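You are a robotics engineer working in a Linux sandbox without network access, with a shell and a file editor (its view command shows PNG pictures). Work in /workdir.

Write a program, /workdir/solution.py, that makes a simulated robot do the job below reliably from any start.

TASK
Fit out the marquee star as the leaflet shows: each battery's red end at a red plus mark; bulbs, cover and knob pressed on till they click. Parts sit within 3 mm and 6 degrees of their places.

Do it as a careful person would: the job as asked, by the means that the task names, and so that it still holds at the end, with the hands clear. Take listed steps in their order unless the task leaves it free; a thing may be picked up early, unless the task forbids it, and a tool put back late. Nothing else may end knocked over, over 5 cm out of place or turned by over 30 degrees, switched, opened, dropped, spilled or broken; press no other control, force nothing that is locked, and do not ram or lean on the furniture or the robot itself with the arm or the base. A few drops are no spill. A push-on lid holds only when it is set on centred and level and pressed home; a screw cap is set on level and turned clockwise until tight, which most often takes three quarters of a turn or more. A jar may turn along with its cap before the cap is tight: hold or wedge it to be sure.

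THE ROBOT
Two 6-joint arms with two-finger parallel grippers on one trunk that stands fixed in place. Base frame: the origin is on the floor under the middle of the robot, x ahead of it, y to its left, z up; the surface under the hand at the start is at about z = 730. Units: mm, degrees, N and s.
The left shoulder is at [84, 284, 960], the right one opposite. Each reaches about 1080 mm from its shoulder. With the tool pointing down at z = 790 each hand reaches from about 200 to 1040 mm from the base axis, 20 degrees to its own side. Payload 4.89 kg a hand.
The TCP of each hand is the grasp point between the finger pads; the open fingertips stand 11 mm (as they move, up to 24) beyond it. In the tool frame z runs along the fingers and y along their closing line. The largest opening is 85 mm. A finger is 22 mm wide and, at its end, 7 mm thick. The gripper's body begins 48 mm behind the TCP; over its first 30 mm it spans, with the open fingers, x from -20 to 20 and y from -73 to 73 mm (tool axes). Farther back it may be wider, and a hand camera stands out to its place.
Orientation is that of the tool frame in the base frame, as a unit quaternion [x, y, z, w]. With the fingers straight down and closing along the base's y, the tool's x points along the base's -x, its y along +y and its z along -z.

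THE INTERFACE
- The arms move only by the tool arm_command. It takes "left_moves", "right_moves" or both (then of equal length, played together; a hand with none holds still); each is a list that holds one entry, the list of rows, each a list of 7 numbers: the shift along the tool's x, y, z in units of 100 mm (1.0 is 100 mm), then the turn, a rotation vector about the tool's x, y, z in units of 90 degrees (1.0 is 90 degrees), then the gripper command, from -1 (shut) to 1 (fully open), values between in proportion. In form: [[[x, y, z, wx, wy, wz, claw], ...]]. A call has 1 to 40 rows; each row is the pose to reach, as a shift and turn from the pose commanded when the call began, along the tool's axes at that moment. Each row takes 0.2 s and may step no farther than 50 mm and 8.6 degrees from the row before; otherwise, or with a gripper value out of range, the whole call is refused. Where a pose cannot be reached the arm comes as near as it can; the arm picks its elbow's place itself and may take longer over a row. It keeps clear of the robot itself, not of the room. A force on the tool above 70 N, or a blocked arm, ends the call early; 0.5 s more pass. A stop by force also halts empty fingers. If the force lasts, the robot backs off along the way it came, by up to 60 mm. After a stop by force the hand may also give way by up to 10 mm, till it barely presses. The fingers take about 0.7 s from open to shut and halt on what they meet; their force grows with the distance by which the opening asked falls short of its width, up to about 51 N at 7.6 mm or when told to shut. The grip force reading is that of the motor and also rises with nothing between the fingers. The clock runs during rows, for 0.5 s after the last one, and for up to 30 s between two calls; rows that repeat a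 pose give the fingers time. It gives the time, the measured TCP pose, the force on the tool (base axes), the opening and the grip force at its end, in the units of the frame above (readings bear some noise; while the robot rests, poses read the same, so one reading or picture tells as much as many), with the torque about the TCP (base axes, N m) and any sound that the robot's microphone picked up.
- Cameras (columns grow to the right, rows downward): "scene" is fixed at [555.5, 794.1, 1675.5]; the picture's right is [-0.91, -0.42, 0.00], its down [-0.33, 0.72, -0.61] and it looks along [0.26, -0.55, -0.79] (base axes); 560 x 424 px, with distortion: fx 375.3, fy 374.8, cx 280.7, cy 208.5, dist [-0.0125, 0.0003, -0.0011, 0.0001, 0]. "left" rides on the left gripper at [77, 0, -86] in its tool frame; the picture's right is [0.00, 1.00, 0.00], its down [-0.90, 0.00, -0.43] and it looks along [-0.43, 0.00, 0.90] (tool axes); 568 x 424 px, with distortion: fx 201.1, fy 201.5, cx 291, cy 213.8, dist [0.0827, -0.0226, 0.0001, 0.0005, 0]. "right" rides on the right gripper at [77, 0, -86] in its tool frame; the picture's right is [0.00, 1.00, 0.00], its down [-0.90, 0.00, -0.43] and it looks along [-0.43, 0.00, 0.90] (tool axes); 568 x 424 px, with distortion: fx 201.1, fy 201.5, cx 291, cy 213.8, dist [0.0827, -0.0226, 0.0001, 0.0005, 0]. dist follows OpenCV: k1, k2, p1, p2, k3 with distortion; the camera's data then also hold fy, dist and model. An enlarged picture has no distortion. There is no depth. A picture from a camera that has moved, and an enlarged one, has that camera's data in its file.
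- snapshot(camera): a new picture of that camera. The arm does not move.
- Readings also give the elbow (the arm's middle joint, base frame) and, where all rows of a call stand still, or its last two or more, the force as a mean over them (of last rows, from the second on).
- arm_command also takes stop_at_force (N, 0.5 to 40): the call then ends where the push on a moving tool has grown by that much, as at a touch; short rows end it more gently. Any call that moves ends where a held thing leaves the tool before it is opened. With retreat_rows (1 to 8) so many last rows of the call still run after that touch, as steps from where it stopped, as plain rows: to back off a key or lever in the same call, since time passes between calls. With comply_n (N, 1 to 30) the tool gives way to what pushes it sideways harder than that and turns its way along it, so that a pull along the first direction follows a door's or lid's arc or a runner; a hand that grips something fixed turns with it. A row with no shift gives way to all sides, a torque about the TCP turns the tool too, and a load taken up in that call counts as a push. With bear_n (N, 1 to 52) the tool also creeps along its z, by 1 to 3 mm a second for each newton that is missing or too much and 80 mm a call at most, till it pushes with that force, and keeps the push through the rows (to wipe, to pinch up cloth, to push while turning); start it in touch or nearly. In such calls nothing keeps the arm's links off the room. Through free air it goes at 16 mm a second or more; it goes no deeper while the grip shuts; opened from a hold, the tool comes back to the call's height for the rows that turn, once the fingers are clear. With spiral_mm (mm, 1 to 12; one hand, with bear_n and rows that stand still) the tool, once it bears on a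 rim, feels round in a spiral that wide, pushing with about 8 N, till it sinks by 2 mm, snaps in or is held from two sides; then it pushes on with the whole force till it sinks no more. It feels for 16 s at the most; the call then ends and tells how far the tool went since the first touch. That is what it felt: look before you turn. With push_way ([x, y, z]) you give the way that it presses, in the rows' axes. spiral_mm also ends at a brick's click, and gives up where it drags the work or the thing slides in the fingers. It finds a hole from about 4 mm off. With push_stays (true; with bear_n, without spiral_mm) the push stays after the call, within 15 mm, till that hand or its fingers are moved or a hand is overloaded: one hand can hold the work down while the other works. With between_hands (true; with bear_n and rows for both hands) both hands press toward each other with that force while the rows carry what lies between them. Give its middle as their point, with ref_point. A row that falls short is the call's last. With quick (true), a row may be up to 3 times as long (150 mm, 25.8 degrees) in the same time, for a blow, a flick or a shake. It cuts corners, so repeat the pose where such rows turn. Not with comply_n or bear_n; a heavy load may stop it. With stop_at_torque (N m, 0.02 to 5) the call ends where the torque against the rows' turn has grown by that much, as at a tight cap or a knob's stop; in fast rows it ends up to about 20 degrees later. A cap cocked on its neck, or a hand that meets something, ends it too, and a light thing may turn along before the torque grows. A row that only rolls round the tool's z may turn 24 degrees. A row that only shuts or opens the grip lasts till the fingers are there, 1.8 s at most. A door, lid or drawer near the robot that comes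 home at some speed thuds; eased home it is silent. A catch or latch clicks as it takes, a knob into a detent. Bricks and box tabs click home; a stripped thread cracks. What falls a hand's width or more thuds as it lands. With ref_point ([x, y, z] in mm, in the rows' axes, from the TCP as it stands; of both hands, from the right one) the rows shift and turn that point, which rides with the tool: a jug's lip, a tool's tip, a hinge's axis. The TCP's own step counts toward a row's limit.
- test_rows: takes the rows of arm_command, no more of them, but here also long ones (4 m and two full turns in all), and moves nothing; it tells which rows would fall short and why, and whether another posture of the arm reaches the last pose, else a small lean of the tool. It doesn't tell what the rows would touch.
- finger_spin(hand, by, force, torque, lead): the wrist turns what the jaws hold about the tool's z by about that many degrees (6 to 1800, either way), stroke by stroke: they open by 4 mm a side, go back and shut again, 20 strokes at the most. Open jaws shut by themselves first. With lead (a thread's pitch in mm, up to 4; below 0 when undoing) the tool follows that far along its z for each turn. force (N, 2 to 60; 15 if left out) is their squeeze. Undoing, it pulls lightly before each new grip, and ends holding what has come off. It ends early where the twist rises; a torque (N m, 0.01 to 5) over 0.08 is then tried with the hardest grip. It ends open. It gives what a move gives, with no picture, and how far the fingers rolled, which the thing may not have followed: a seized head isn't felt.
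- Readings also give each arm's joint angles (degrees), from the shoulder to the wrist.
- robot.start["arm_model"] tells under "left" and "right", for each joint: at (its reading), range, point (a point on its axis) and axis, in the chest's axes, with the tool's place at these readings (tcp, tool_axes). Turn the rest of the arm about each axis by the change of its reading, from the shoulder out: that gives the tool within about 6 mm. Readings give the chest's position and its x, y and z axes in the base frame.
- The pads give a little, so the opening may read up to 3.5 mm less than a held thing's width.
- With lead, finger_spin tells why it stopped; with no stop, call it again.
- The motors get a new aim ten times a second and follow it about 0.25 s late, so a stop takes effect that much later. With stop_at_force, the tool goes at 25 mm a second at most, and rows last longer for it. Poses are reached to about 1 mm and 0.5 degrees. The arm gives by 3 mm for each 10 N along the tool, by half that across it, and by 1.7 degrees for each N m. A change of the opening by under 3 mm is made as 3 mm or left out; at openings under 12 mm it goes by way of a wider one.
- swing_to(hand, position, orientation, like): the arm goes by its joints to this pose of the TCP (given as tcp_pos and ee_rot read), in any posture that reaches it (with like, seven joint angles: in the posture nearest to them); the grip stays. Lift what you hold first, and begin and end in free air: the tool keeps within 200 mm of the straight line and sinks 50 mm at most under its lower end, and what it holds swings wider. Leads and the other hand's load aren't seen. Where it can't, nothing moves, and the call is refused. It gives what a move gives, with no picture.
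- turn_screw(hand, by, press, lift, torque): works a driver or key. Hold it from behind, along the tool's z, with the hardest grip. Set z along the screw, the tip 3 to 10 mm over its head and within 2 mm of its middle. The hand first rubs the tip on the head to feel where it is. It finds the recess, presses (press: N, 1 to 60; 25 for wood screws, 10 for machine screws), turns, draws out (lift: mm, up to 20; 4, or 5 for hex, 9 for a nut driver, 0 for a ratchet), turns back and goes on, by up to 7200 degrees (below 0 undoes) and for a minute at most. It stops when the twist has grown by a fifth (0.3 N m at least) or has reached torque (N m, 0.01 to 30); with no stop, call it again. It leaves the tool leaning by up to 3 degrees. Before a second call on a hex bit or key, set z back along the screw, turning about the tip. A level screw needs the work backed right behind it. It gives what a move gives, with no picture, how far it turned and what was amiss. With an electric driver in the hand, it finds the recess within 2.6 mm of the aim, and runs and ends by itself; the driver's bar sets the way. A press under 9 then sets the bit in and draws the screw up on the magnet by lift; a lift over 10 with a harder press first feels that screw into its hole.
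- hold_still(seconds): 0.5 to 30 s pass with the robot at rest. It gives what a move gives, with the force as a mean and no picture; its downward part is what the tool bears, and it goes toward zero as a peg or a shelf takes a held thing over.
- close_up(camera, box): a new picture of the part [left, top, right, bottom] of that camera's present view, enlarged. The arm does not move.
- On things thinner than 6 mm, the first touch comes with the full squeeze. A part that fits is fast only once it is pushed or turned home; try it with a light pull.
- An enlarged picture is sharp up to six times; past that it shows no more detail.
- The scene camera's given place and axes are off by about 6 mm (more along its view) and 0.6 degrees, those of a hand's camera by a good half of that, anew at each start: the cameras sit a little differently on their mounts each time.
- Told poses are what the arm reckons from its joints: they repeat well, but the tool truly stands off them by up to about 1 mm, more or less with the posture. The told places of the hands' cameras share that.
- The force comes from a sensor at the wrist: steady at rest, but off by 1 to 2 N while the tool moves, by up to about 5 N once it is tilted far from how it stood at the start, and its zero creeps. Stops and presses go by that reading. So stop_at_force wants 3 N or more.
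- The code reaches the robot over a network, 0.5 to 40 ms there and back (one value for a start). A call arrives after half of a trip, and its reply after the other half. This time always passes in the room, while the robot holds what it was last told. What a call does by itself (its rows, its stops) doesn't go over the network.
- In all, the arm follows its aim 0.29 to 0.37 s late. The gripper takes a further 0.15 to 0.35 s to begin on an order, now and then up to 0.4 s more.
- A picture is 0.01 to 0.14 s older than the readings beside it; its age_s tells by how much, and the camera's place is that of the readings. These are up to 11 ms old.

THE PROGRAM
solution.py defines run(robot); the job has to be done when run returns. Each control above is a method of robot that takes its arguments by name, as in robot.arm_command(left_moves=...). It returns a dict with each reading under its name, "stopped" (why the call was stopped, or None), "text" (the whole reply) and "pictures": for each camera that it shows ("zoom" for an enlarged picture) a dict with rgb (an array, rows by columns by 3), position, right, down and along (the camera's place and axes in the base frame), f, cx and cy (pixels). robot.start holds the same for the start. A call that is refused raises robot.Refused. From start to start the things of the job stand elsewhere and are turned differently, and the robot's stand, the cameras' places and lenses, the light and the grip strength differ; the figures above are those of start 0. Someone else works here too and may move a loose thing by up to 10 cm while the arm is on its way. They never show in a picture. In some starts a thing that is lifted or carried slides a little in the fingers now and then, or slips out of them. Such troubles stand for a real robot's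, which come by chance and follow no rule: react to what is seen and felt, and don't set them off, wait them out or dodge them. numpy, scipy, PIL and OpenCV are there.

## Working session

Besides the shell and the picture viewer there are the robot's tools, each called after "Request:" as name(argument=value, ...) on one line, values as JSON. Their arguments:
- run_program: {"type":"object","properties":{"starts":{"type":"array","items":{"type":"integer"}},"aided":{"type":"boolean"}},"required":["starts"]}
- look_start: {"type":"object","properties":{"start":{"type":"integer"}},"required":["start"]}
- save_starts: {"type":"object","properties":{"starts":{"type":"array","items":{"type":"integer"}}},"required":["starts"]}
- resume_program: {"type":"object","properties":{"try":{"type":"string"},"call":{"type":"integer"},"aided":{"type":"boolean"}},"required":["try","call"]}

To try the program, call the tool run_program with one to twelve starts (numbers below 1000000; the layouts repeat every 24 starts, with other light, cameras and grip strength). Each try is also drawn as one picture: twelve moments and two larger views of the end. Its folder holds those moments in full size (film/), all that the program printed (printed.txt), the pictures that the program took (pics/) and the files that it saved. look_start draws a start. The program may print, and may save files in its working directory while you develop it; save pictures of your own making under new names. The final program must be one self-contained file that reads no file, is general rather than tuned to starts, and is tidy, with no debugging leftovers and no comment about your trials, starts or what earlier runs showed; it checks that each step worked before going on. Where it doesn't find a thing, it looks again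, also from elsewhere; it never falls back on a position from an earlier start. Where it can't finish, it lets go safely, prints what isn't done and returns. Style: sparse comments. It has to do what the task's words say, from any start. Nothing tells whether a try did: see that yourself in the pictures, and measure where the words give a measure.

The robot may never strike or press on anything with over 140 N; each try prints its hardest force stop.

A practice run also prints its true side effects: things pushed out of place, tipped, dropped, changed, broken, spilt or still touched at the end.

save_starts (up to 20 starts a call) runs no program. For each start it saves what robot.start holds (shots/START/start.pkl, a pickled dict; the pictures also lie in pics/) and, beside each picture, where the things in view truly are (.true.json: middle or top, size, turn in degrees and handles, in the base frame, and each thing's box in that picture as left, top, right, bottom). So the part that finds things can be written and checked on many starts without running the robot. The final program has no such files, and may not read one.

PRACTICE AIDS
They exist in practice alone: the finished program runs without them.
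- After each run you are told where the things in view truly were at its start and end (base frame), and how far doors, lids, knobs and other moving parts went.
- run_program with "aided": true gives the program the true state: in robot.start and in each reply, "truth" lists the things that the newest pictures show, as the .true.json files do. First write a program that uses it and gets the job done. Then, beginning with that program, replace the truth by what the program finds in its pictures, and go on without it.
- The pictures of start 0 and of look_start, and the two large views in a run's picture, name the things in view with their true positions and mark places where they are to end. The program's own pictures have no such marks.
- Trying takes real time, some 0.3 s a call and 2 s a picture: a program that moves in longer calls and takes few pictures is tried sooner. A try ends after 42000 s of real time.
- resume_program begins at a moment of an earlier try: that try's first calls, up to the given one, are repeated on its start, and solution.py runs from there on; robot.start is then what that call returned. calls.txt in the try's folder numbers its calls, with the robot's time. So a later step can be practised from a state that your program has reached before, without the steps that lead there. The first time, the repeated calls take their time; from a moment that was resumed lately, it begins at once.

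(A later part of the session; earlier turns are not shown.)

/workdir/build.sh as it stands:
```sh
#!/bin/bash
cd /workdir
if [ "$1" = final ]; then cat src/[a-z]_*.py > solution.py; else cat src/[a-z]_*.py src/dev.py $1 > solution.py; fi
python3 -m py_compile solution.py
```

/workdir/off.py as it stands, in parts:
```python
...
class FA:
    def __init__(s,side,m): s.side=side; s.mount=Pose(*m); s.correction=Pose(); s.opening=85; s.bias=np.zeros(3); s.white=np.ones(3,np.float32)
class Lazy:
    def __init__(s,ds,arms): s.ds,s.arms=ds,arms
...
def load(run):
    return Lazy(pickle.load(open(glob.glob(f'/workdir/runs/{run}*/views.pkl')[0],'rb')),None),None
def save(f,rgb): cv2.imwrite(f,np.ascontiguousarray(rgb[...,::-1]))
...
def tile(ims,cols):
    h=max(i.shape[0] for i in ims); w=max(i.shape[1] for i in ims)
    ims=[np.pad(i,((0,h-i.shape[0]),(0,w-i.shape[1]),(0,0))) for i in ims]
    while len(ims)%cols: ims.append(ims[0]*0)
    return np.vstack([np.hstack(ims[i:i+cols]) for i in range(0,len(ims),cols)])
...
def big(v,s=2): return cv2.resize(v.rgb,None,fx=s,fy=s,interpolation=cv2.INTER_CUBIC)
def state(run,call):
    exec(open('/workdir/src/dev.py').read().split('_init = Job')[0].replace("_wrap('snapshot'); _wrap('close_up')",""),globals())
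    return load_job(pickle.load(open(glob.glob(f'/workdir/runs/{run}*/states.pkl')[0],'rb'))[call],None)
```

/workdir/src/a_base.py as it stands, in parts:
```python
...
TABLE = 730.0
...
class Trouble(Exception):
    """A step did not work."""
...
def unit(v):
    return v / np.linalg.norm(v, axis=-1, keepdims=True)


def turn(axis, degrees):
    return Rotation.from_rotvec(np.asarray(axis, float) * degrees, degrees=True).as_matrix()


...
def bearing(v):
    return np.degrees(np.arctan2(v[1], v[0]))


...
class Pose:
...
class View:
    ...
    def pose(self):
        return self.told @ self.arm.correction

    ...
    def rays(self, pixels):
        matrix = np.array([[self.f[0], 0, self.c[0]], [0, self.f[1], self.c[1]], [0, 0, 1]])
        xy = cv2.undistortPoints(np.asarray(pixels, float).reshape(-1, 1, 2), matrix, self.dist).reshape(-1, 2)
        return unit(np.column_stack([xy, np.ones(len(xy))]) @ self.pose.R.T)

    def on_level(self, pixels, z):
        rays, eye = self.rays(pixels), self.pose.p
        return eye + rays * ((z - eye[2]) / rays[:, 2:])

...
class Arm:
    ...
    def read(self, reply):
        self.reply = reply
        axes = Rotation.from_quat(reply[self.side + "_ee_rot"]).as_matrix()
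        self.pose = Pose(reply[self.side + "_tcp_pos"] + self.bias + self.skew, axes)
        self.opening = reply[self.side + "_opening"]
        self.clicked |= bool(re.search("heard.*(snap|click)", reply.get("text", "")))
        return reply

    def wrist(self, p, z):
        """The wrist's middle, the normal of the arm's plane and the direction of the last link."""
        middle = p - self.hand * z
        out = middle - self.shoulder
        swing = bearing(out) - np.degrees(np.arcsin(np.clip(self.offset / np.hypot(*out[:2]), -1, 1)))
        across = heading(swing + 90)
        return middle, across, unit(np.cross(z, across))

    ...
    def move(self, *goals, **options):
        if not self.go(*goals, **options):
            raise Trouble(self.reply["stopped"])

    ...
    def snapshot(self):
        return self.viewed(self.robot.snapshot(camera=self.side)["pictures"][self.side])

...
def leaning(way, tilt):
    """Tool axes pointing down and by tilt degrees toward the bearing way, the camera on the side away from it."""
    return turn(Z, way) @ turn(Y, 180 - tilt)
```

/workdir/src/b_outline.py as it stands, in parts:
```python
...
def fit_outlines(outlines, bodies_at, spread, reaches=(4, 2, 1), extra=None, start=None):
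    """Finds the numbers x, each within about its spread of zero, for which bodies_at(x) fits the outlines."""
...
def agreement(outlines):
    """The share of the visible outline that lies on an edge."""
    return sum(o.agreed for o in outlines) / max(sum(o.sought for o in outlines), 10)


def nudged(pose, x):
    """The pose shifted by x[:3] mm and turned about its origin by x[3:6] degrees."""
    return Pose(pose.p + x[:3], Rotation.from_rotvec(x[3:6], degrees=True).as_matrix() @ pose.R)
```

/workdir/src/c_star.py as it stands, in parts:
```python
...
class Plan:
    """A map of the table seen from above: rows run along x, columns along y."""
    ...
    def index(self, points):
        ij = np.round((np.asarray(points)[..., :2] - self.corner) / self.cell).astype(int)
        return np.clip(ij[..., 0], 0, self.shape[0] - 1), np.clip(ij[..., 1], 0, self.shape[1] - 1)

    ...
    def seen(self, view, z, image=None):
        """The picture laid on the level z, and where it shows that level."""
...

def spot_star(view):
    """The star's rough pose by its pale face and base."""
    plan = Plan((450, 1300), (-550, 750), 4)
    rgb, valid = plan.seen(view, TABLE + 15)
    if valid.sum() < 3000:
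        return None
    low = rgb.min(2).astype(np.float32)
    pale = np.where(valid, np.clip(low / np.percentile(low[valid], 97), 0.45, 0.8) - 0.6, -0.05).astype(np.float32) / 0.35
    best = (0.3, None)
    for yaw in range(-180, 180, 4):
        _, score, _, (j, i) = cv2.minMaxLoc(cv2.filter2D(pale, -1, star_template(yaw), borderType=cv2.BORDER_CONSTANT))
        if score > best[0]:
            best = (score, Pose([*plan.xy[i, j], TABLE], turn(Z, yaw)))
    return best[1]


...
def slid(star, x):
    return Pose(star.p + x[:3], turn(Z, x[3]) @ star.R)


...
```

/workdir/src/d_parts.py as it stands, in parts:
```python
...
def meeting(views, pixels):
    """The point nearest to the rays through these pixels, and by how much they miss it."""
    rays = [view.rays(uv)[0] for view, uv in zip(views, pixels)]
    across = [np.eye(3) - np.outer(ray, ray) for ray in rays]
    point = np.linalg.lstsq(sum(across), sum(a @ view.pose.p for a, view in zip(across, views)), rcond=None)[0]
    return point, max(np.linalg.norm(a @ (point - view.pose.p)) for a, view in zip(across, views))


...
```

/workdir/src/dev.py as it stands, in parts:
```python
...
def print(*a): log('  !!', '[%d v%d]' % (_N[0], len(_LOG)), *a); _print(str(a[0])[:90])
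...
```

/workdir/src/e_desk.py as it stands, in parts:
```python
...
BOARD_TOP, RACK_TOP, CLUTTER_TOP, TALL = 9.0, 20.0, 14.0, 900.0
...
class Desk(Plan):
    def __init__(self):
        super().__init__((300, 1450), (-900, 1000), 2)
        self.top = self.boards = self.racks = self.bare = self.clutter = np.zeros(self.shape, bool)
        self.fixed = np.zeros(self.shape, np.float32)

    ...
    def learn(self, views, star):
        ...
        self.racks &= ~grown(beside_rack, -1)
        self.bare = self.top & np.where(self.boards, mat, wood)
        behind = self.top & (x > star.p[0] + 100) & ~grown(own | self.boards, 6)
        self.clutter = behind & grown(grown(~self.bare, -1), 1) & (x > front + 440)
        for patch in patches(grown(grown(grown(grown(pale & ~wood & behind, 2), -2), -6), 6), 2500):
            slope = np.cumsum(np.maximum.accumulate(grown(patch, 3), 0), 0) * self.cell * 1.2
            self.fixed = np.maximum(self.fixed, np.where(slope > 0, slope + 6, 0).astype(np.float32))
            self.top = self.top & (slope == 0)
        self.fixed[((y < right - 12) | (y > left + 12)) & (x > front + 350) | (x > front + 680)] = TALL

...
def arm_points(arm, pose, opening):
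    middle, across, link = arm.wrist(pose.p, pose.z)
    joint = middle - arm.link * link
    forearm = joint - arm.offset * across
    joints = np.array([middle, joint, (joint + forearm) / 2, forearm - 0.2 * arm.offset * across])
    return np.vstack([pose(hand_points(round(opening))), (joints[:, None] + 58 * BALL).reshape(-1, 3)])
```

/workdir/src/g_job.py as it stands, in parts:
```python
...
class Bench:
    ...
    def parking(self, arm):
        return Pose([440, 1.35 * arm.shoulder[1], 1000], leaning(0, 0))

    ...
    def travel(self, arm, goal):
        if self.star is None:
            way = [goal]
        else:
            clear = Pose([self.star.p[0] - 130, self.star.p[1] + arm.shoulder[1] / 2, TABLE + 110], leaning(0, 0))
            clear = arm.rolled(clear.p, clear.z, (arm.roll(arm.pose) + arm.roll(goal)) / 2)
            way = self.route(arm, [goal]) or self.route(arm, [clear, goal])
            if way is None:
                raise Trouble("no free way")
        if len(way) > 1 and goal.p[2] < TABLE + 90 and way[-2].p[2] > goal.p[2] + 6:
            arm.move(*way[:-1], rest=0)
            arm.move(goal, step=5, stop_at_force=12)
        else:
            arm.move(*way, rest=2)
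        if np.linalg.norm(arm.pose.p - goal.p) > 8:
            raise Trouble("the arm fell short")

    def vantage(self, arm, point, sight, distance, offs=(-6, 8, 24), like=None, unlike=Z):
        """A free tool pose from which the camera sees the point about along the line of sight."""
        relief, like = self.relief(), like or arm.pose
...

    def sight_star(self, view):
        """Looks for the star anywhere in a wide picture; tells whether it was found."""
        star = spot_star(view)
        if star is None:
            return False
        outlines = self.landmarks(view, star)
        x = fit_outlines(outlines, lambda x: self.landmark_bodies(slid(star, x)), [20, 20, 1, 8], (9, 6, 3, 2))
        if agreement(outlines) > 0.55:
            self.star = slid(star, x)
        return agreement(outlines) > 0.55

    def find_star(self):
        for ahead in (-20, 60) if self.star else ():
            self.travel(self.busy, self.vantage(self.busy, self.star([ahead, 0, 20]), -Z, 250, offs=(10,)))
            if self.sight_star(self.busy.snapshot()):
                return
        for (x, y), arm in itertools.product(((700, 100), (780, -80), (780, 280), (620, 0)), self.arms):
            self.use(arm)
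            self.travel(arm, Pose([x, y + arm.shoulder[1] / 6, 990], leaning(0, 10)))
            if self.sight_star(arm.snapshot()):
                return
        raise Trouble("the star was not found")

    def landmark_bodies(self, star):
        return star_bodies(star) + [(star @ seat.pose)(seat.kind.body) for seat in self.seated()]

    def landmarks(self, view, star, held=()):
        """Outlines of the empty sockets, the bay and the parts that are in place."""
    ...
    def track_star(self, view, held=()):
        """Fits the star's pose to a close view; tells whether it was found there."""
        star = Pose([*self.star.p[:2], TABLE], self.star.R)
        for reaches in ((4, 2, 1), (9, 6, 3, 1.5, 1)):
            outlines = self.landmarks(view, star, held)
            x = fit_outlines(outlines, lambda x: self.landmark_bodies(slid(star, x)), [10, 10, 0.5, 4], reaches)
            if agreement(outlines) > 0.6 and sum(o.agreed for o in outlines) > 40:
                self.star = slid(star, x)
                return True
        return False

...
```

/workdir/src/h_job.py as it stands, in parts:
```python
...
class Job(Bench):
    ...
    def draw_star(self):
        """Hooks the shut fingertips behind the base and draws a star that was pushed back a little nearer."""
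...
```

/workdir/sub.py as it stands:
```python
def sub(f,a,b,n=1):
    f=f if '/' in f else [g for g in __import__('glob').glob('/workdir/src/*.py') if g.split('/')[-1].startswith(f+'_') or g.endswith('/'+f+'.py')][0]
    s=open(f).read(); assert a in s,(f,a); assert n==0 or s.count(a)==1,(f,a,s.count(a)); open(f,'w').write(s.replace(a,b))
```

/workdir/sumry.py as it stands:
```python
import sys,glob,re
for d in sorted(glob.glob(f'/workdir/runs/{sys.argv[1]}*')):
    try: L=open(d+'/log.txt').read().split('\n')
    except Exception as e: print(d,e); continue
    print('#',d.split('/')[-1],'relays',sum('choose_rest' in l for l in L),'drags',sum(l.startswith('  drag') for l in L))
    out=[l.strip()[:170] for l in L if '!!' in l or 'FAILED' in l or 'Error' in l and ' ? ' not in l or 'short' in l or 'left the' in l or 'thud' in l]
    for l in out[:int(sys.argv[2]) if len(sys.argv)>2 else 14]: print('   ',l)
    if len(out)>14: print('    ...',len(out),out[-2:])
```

View /workdir/runs/022_start0/film.png

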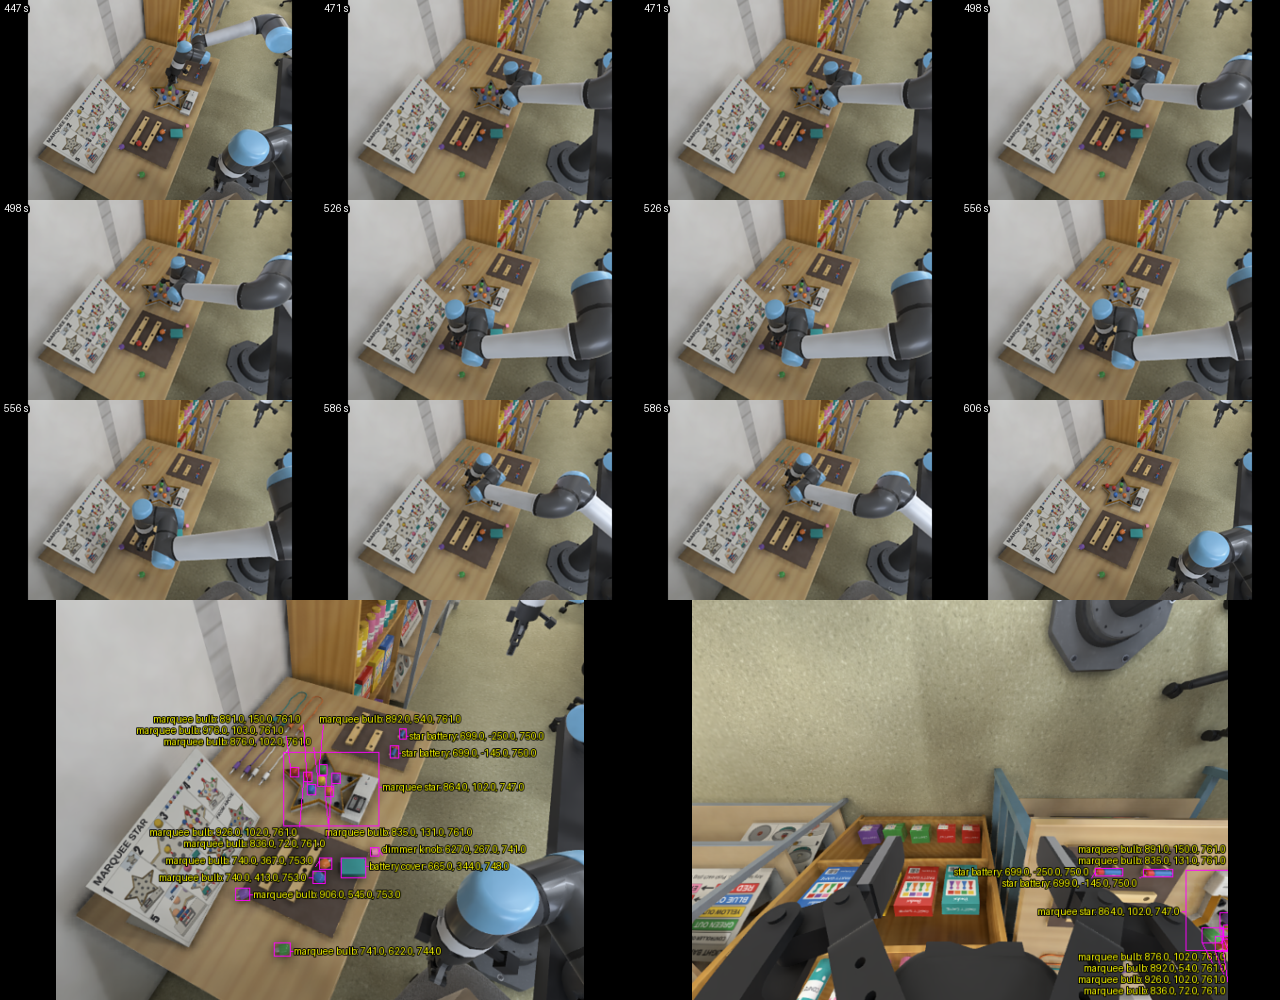

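```bash
cd /workdir && cat > t1.py <<'E'
from off import *
job=state('019_start0',235); arm=job.arms[0]
vs,_=load('022')
t=vs[13].tool; print(t.p,t.z,t.x)
m,across,link=arm.wrist(t.p,t.z); j=m-arm.link*link; f=j-arm.offset*across
print('mid',m,'joint',j,'fore',f,arm.offset,arm.shoulder)
d=f-arm.shoulder; L=np.linalg.norm(d); a=(arm.upper**2-arm.fore**2+L*L)/2/L; up=unit(np.cross(d,across)); up*=np.sign(up[2])
print('elbow',arm.shoulder+a*d/L+np.sqrt(arm.upper**2-a*a)*up)
ims=[vs[13].rgb]
for s in (4,8,9,13,20):
    ims.append(cv2.imread(f'shots/{s}/pics/000_scene.png')[...,::-1])
for s in (0,4,8):
    ims.append(cv2.imread(f'shots/{s}/pics/000_left.png')[...,::-1])
save('/tmp/a.png',tile(ims,3))
for s in range(24):
    d=json.load(open(f'/workdir/shots/{s}/pics/000_left.true.json'))
    d=d if isinstance(d,list) else d.get('things',d)
    o=[(t['name'],t['centre'],t['size'],t.get('foot_top_z')) for t in d if not any(k in t['name'] for k in ('marquee','battery','knob'))]
    if o and s<9: print(s,o)
E
./py t1.py
```

```text
[696.46 506.58 794.43] [ 0.16 -0.89 -0.43] [ 0.08 -0.42  0.9 ]
mid [657.32 721.79 898.06] joint [601.63 677.75 968.49] fore [518.53 782.83 968.49] -133.97735999999998 [ 60.  420.2 959.9]
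elbow [ 304.05  613.22 1249.41]
```

View /tmp/a.png

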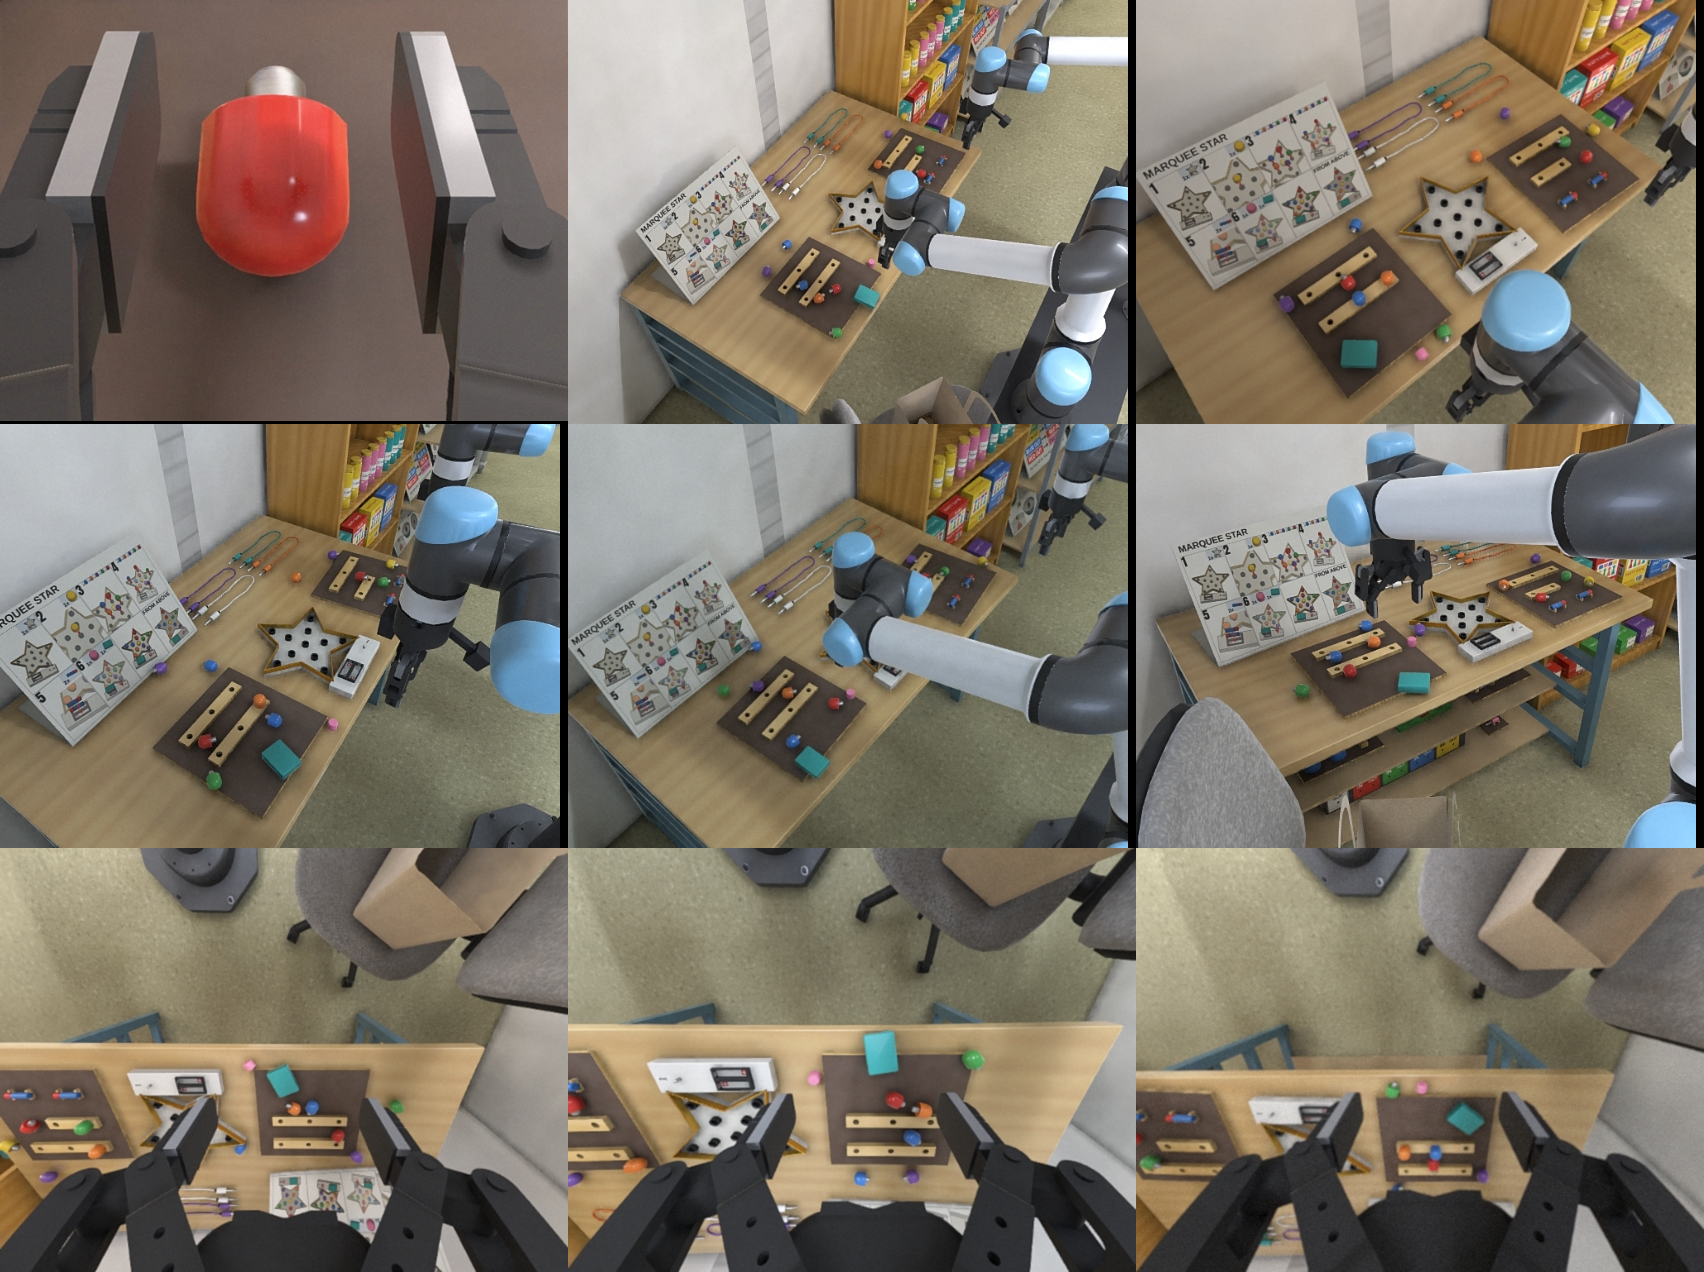

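```bash
cd /workdir && cat > exp/chair.py <<'E'

def work(self):
    arm = self.arms[0]
    for p, way, tilt in (([560, 330, 1000], 120, 60), ([760, 560, 1000], 150, 65), ([420, 330, 1050], 90, 60)):
        arm.move(Pose(p, leaning(way, tilt) @ turn(Z, 180)))
        arm.snapshot()
    arm.move(Pose([500, 360, 1060], leaning(0, 0)))
Job.work = work
Job.withdraw = lambda self: None
E
./build.sh exp/chair.py
```

```text
(no output)
```

Request:
run_program(starts=[0])

```text
start 0: the program ran to its end; ended at 13 s after 7 calls; force stops 0; side effects: none; picture: runs/023_start0/film.png
truly, at the start (base frame, mm): marquee star middle [799.0, 100.0, 747.0], turned -90.0 degrees; star battery middle [699.0, -145.0, 750.0], turned -90.0 degrees; star battery middle [699.0, -250.0, 750.0], turned -90.0 degrees; marquee bulb middle [861.0, -367.0, 744.0], turned -36.0 degrees; marquee bulb middle [831.0, 485.0, 753.0], turned -111.0 degrees; marquee bulb middle [785.0, -135.0, 758.0], turned -90.0 degrees; marquee bulb middle [906.0, 545.0, 753.0], turned -37.0 degrees; marquee bulb middle [865.0, -135.0, 758.0], turned -90.0 degrees; marquee bulb middle [740.0, 413.0, 753.0], turned -111.0 degrees; marquee bulb middle [784.0, -265.0, 753.0], turned 46.0 degrees; marquee bulb middle [741.0, 622.0, 744.0], turned 125.0 degrees; marquee bulb middle [979.0, -325.0, 744.0], turned -6.0 degrees; marquee bulb middle [740.0, 367.0, 753.0], turned 149.0 degrees; marquee bulb middle [884.0, 221.0, 744.0], turned 60.0 degrees; battery cover middle [665.0, 344.0, 748.0], turned 25.0 degrees; dimmer knob middle [627.0, 267.0, 741.0], turned 125.0 degrees
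truly, at the end (base frame, mm): marquee star middle [799.0, 100.0, 747.0], turned -90.0 degrees; star battery middle [699.0, -145.0, 750.0], turned -90.0 degrees; star battery middle [699.0, -250.0, 750.0], turned -90.0 degrees; marquee bulb middle [861.0, -367.0, 744.0], turned -36.0 degrees; marquee bulb middle [831.0, 485.0, 753.0], turned -111.0 degrees; marquee bulb middle [785.0, -135.0, 758.0], turned -90.0 degrees; marquee bulb middle [906.0, 545.0, 753.0], turned -37.0 degrees; marquee bulb middle [865.0, -135.0, 758.0], turned -90.0 degrees; marquee bulb middle [740.0, 413.0, 753.0], turned -111.0 degrees; marquee bulb middle [784.0, -265.0, 753.0], turned 46.0 degrees; marquee bulb middle [741.0, 622.0, 744.0], turned 125.0 degrees; marquee bulb middle [979.0, -325.0, 744.0], turned -6.0 degrees; marquee bulb middle [740.0, 367.0, 753.0], turned 149.0 degrees; marquee bulb middle [884.0, 221.0, 744.0], turned 60.0 degrees; battery cover middle [665.0, 344.0, 748.0], turned 25.0 degrees; dimmer knob middle [627.0, 267.0, 741.0], turned 125.0 degrees
not done: everything
real 9 cpu 0 views 3
```

```bash
cd /workdir && ./build.sh && cat runs/023*/log.txt | cut -c1-200; cat > t1.py <<'E'
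from off import *
vs,arms=load('023')
ims=[]
for v in vs[:3]:
    im=big(v,1.5); print(v.pose.p)
    for x in range(0,568,50): cv2.line(im,(int(x*1.5),0),(int(x*1.5),8),(255,0,0)); cv2.putText(im,str(x),(int(x*1.5),20),0,.4,(255,0,0))
    for y in range(0,424,50): cv2.line(im,(0,int(y*1.5)),(8,int(y*1.5)),(255,0,0)); cv2.putText(im,str(y),(10,int(y*1.5)),0,.4,(255,0,0))
    ims.append(im)
save('/tmp/a.png',tile(ims,2))
E
./py t1.py
```

```text
    [3] t=6 work ['left hand out of reach, approached as far as the arm can: row 7 (row 7: joint 3 at its end (1 is at the shoulder); short by 6.0 mm and 1.0 degrees)']
  !! [7 v3] not done: everything
  !! [7 v3] real 9 cpu 0 views 3
[ 579.   299.1 1109. ]
[ 765.8  504.2 1107.2]
[ 420.7  293.5 1161.5]
```

View /tmp/a.png

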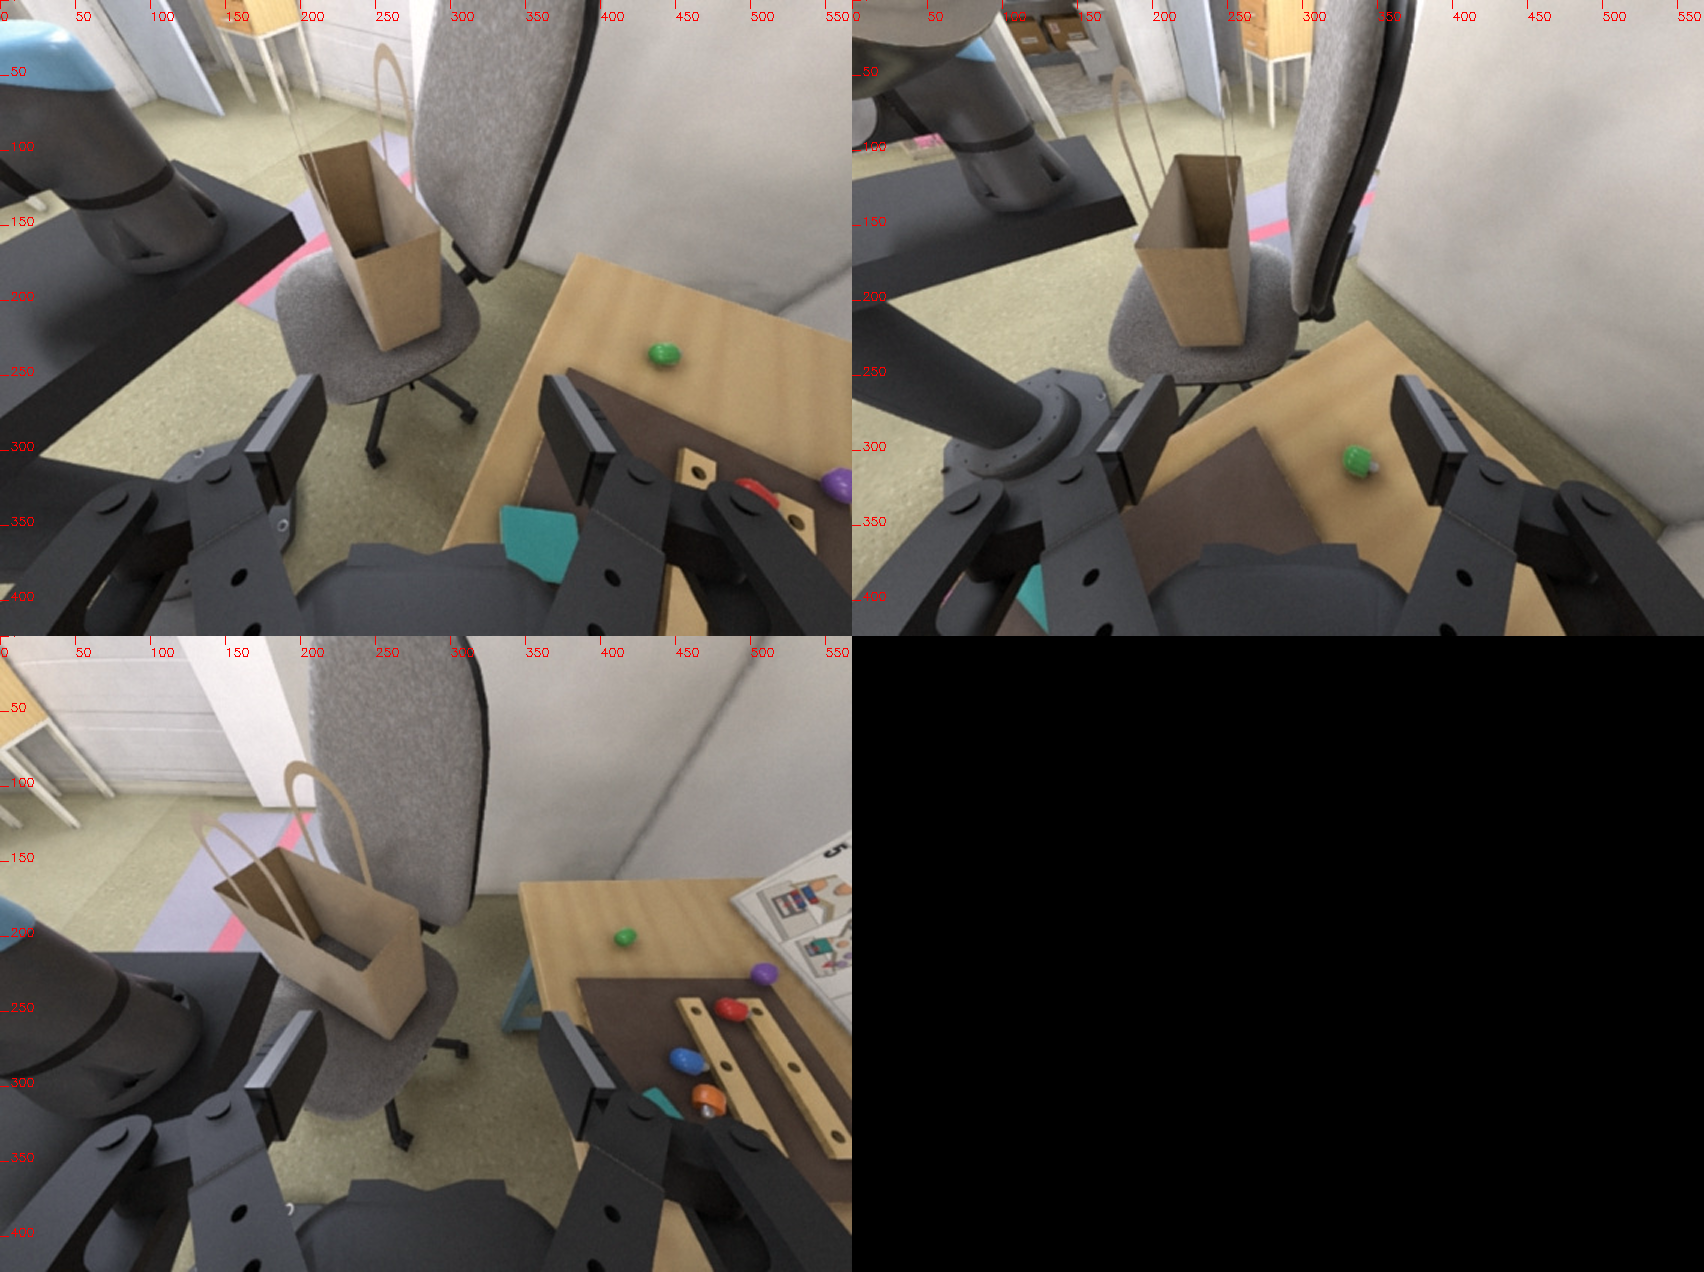

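```bash
cd /workdir && cat > t1.py <<'E'
from off import *
vs,arms=load('023'); vs=vs[:3]
print('bag a',meeting(vs,[(237,171),(189,165),(241,223)]))
print('bag b',meeting(vs,[(292,153),(263,166),(278,181)]))
print('handle far',meeting(vs,[(256,30),(249,48),(200,85)]))
print('handle near',meeting(vs[1:],[(179,45),(137,119)]))
print('corner',meeting(vs,[(385,169),(344,214),(346,164)]))
for name,v,pts in (('v0',vs[0],[(398,5),(390,60),(365,130),(345,175)]),('v2',vs[2],[(313,5),(325,60),(323,120),(315,180)]),('v1L',vs[1],[(308,5),(295,90),(293,150)]),('v1R',vs[1],[(373,5),(360,90),(338,150)])):
    print(name,v.pose.p[:2],[(round(bearing(r),1),round(np.degrees(np.arcsin(r[2])))) for r in v.rays(pts)])
print('wall',vs[1].on_level([(338,175),(540,348)],0), vs[2].on_level([(330,173),(340,173)],0))
E
./py t1.py
```

```text
bag a (array([311.06, 523.49, 793.9 ]), np.float64(1.1035265597218893))
bag b (array([375.28, 675.19, 764.91]), np.float64(9.995044197951893))
handle far (array([233.8 , 749.38, 962.27]), np.float64(1.6020807638336483))
handle near (array([164.61, 619.45, 966.55]), np.float64(1.7771281666204108))
corner (array([590.31, 781.08, 723.04]), np.float64(2.129951229694565))
v0 [579.  299.1] [(np.float64(100.0), -11), (np.float64(98.2), -18), (np.float64(98.3), -32), (np.float64(99.9), -43)]
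v2 [420.7 293.5] [(np.float64(85.9), -11), (np.float64(82.3), -19), (np.float64(80.9), -31), (np.float64(80.8), -46)]
v1L [765.8 504.2] [(np.float64(142.8), -8), (np.float64(144.9), -21), (np.float64(145.1), -35)]
v1R [765.8 504.2] [(np.float64(130.6), -7), (np.float64(128.9), -20), (np.float64(130.8), -34)]
wall [[ -66.08 1536.43    0.  ]
 [1282.84 1491.7     0.  ]] [[ 726.67 1490.3     0.  ]
 [ 806.42 1489.19    0.  ]]
```

```bash
cd /workdir && cat > /tmp/e.py <<'E'
from sub import sub
sub('e','super().__init__((300, 1450), (-900, 1000), 2)','super().__init__((200, 1450), (-900, 1000), 2)')
sub('e','''        self.fixed[((y < right - 12) | (y > left + 12)) & (x > front + 350) | (x > front + 680)] = TALL''',
'''        # The room round the table: wall and shelf, the chair's back, and the bag on the chair with its handles.
        self.fixed[(x < front - 190) & (y > left - 285)] = 90
        self.fixed[(x < front - 300) & (y > left - 230)] = 250
        self.fixed[(x > front + 680) | (x > front + 350) & (y < right - 12) | (x < front - 60) & (y > left + 5)] = TALL''')
sub('e','''    joints = np.array([middle, joint, (joint + forearm) / 2, forearm - 0.2 * arm.offset * across])
''','''    span = forearm - arm.shoulder
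    bend = np.arccos(np.clip((span @ span + arm.fore ** 2 - arm.upper ** 2) / (2 * arm.fore * np.linalg.norm(span)), -1, 1))
    to_elbow = -arm.fore * turn(across, np.degrees(bend)) @ unit(span)
    joints = np.array([middle, joint, (joint + forearm) / 2, *(forearm + s * to_elbow for s in (0, 0.2, 0.45, 0.7, 1))])
''')
sub('g','Pose([440, 1.35 * arm.shoulder[1], 1000]','Pose([460, 1.2 * arm.shoulder[1], 1040]')
sub('g','''        if np.linalg.norm(arm.pose.p - goal.p) > 8:
            raise Trouble("the arm fell short")
''','''        if np.linalg.norm(arm.pose.p - goal.p) > 8:
            raise Trouble("the arm fell short")
        if "leant on" in arm.reply["text"]:
            raise Trouble("the arm touched something")
''')
E
PYTHONPATH=. python3 /tmp/e.py; sed -i "s/or 'thud' in l/or 'thud' in l or 'leant' in l or 'False \[' in l and 'sight' in l/" sumry.py; cat > t1.py <<'E'
from off import *
job=state('019_start0',235); arm=job.arms[0]
vs,_=load('022')
print(arm_points(arm,vs[13].tool,36)[-26*8:].reshape(8,26,3).mean(1)[3:])
ims=[]
for v in vs[2:4]:
    plan = Plan((450, 1300), (-550, 750), 4)
    rgb, valid = plan.seen(v, TABLE + 15)
    low = rgb.min(2).astype(np.float32)
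    pale = np.where(valid, np.clip(low / np.percentile(low[valid], 97), 0.45, 0.8) - 0.6, -0.05).astype(np.float32) / 0.35
    s=spot_star(v); print(s and (s.p,bearing(s.x)))
    ims+=[v.rgb,cv2.resize(rgb*valid[...,None],None,fx=1.7,fy=1.7),cv2.resize(np.dstack([((pale+.43)*255).clip(0,255).astype(np.uint8)]*3),None,fx=1.7,fy=1.7)]
save('/tmp/a.png',tile(ims,3))
E
./py t1.py
```

```text
[[ 518.53  782.83  968.49]
 [ 475.63  748.91 1024.68]
 [ 422.01  706.51 1094.91]
 [ 368.4   664.1  1165.14]
 [ 304.05  613.22 1249.41]]
(array([878., 102., 730.]), np.float64(-72.0))
None
```

View /tmp/a.png

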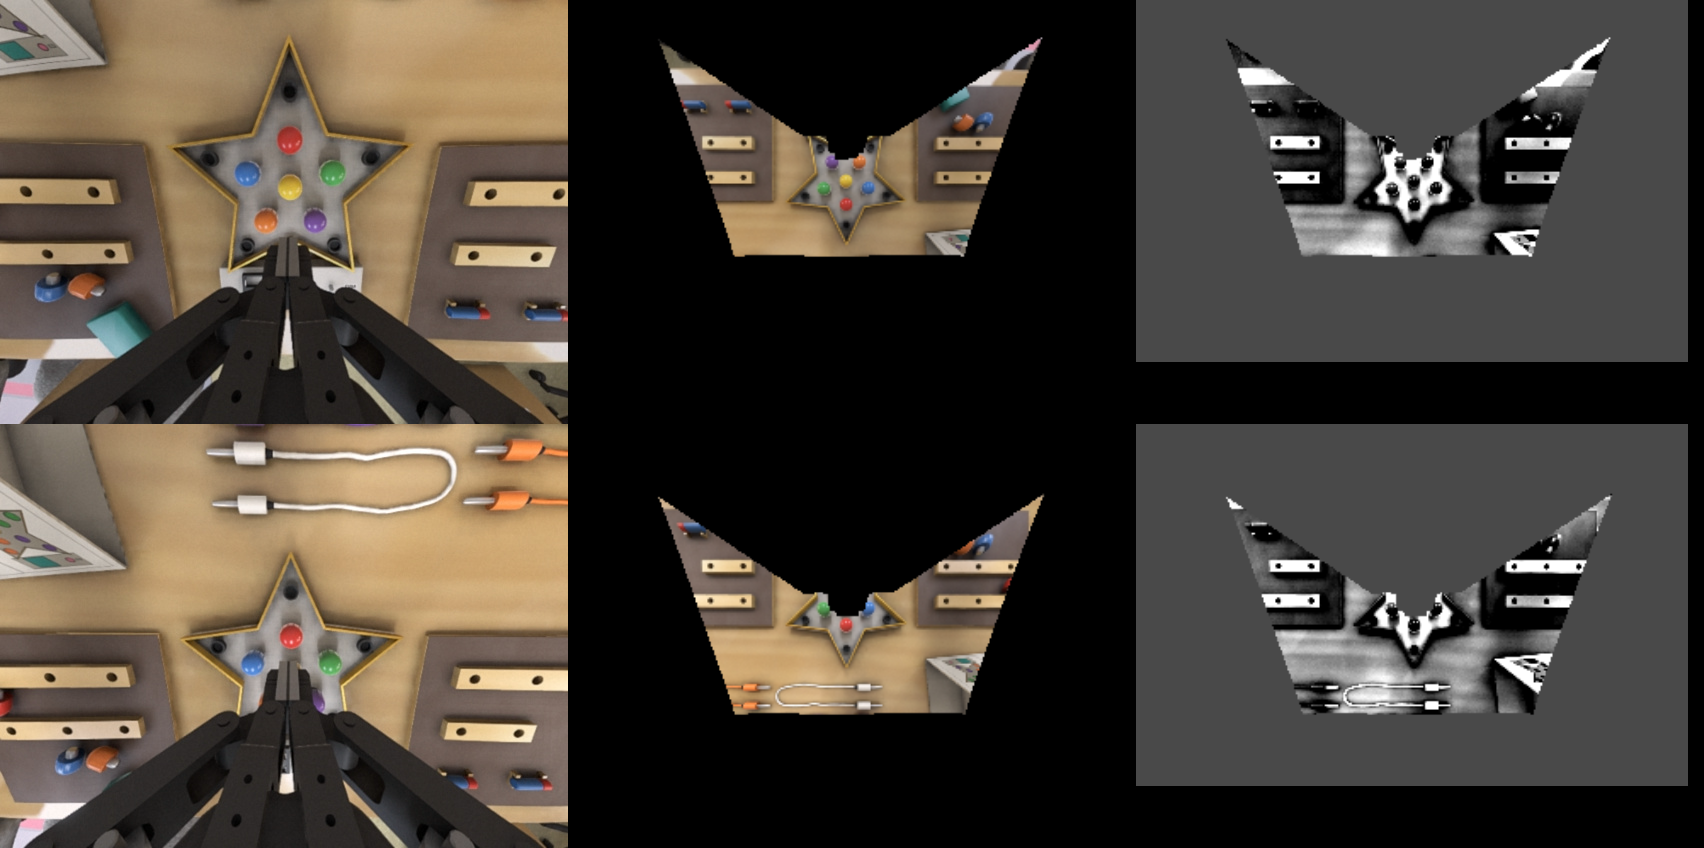

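```bash
cd /workdir && cat > /tmp/e.py <<'E'
from sub import sub
sub('c','def spot_star(view):','def spot_star(view, yaws):')
sub('c','for yaw in range(-180, 180, 4):','for yaw in yaws:')
sub('c','best = (0.3, None)','best = (0.2, None)')
a=open('src/g_job.py').read()
i=a.index('    def sight_star(self, view):'); j=a.index('    def find_star')
a=a[:i]+'''    def sight_star(self, view):
        """Looks for the star anywhere in a wide picture; tells whether it was found."""
        yaws = bearing(self.star.x) + np.arange(-32, 33, 4) if self.star else range(-180, 180, 4)
        for star in filter(None, (spot_star(view, yaws), self.star)):
            outlines = self.landmarks(view, star)
            x = fit_outlines(outlines, lambda x: self.landmark_bodies(slid(star, x)), [20, 20, 1, 8], (9, 6, 3, 2))
            if is_certain(outlines) and (self.star or agreement(outlines[-1:]) > 0.4):
                self.star = slid(star, x)
                return True
        return False

'''+a[j:]
open('src/g_job.py','w').write(a)
sub('g','if agreement(outlines) > 0.6 and sum(o.agreed for o in outlines) > 40:','if is_certain(outlines):')
sub('g','for ahead in (-20, 60) if','for ahead in (-50, 50) if')
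sub('b','''def nudged(''','''def is_certain(outlines):
    return agreement(outlines) > 0.58 and sum(o.agreed for o in outlines) > 40


def nudged(''')
E
PYTHONPATH=. python3 /tmp/e.py; cat > t1.py <<'E'
from off import *
job=state('019_start0',235); s0=job.star
vs,_=load('022')
for v in vs[0:6]:
    job.star=s0; print(job.sight_star(v),job.star.p,bearing(job.star.x))
for run in ('019_start0','019_start3','019_start4','019_start8'):
    vs,_=load(run); job.steps=[]; job.star=None
    for v in vs[:2]:
        if v.tag=='find_star':
            v.arm.correction=Pose(); r=job.sight_star(v); print(run,r,job.star and job.star.p)
            if r: o=job.landmarks(v,job.star); fit_outlines(o,lambda x: job.landmark_bodies(slid(job.star,x)),[1,1,1,1],(2,)); print(agreement(o),agreement(o[-1:]),sum(k.agreed for k in o))
E
./py t1.py; ./build.sh
```

```text
True [813.25  99.71 729.08] -0.0375494925971615
True [905.2  102.87 729.28] 1.1540741224287543
True [877.57 101.77 729.31] 0.7179891383480232
True [877.5  101.81 729.77] 0.855065179714133
True [877.57 100.99 728.87] 0.7539613094515849
True [877.08 101.1  729.54] 0.7120183243410781
019_start0 True [813.7   97.88 728.38]
0.9107981220657277 0.953125 194
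019_start3 True [814.5   49.73 728.48]
0.9027777777777778 0.8461538461538461 195
019_start4 True [810.21  53.24 728.2 ]
0.8935185185185185 0.8461538461538461 193
019_start8 False None
019_start8 True [910.9   10.11 730.92]
0.8786127167630058 0.7959183673469388 152
```

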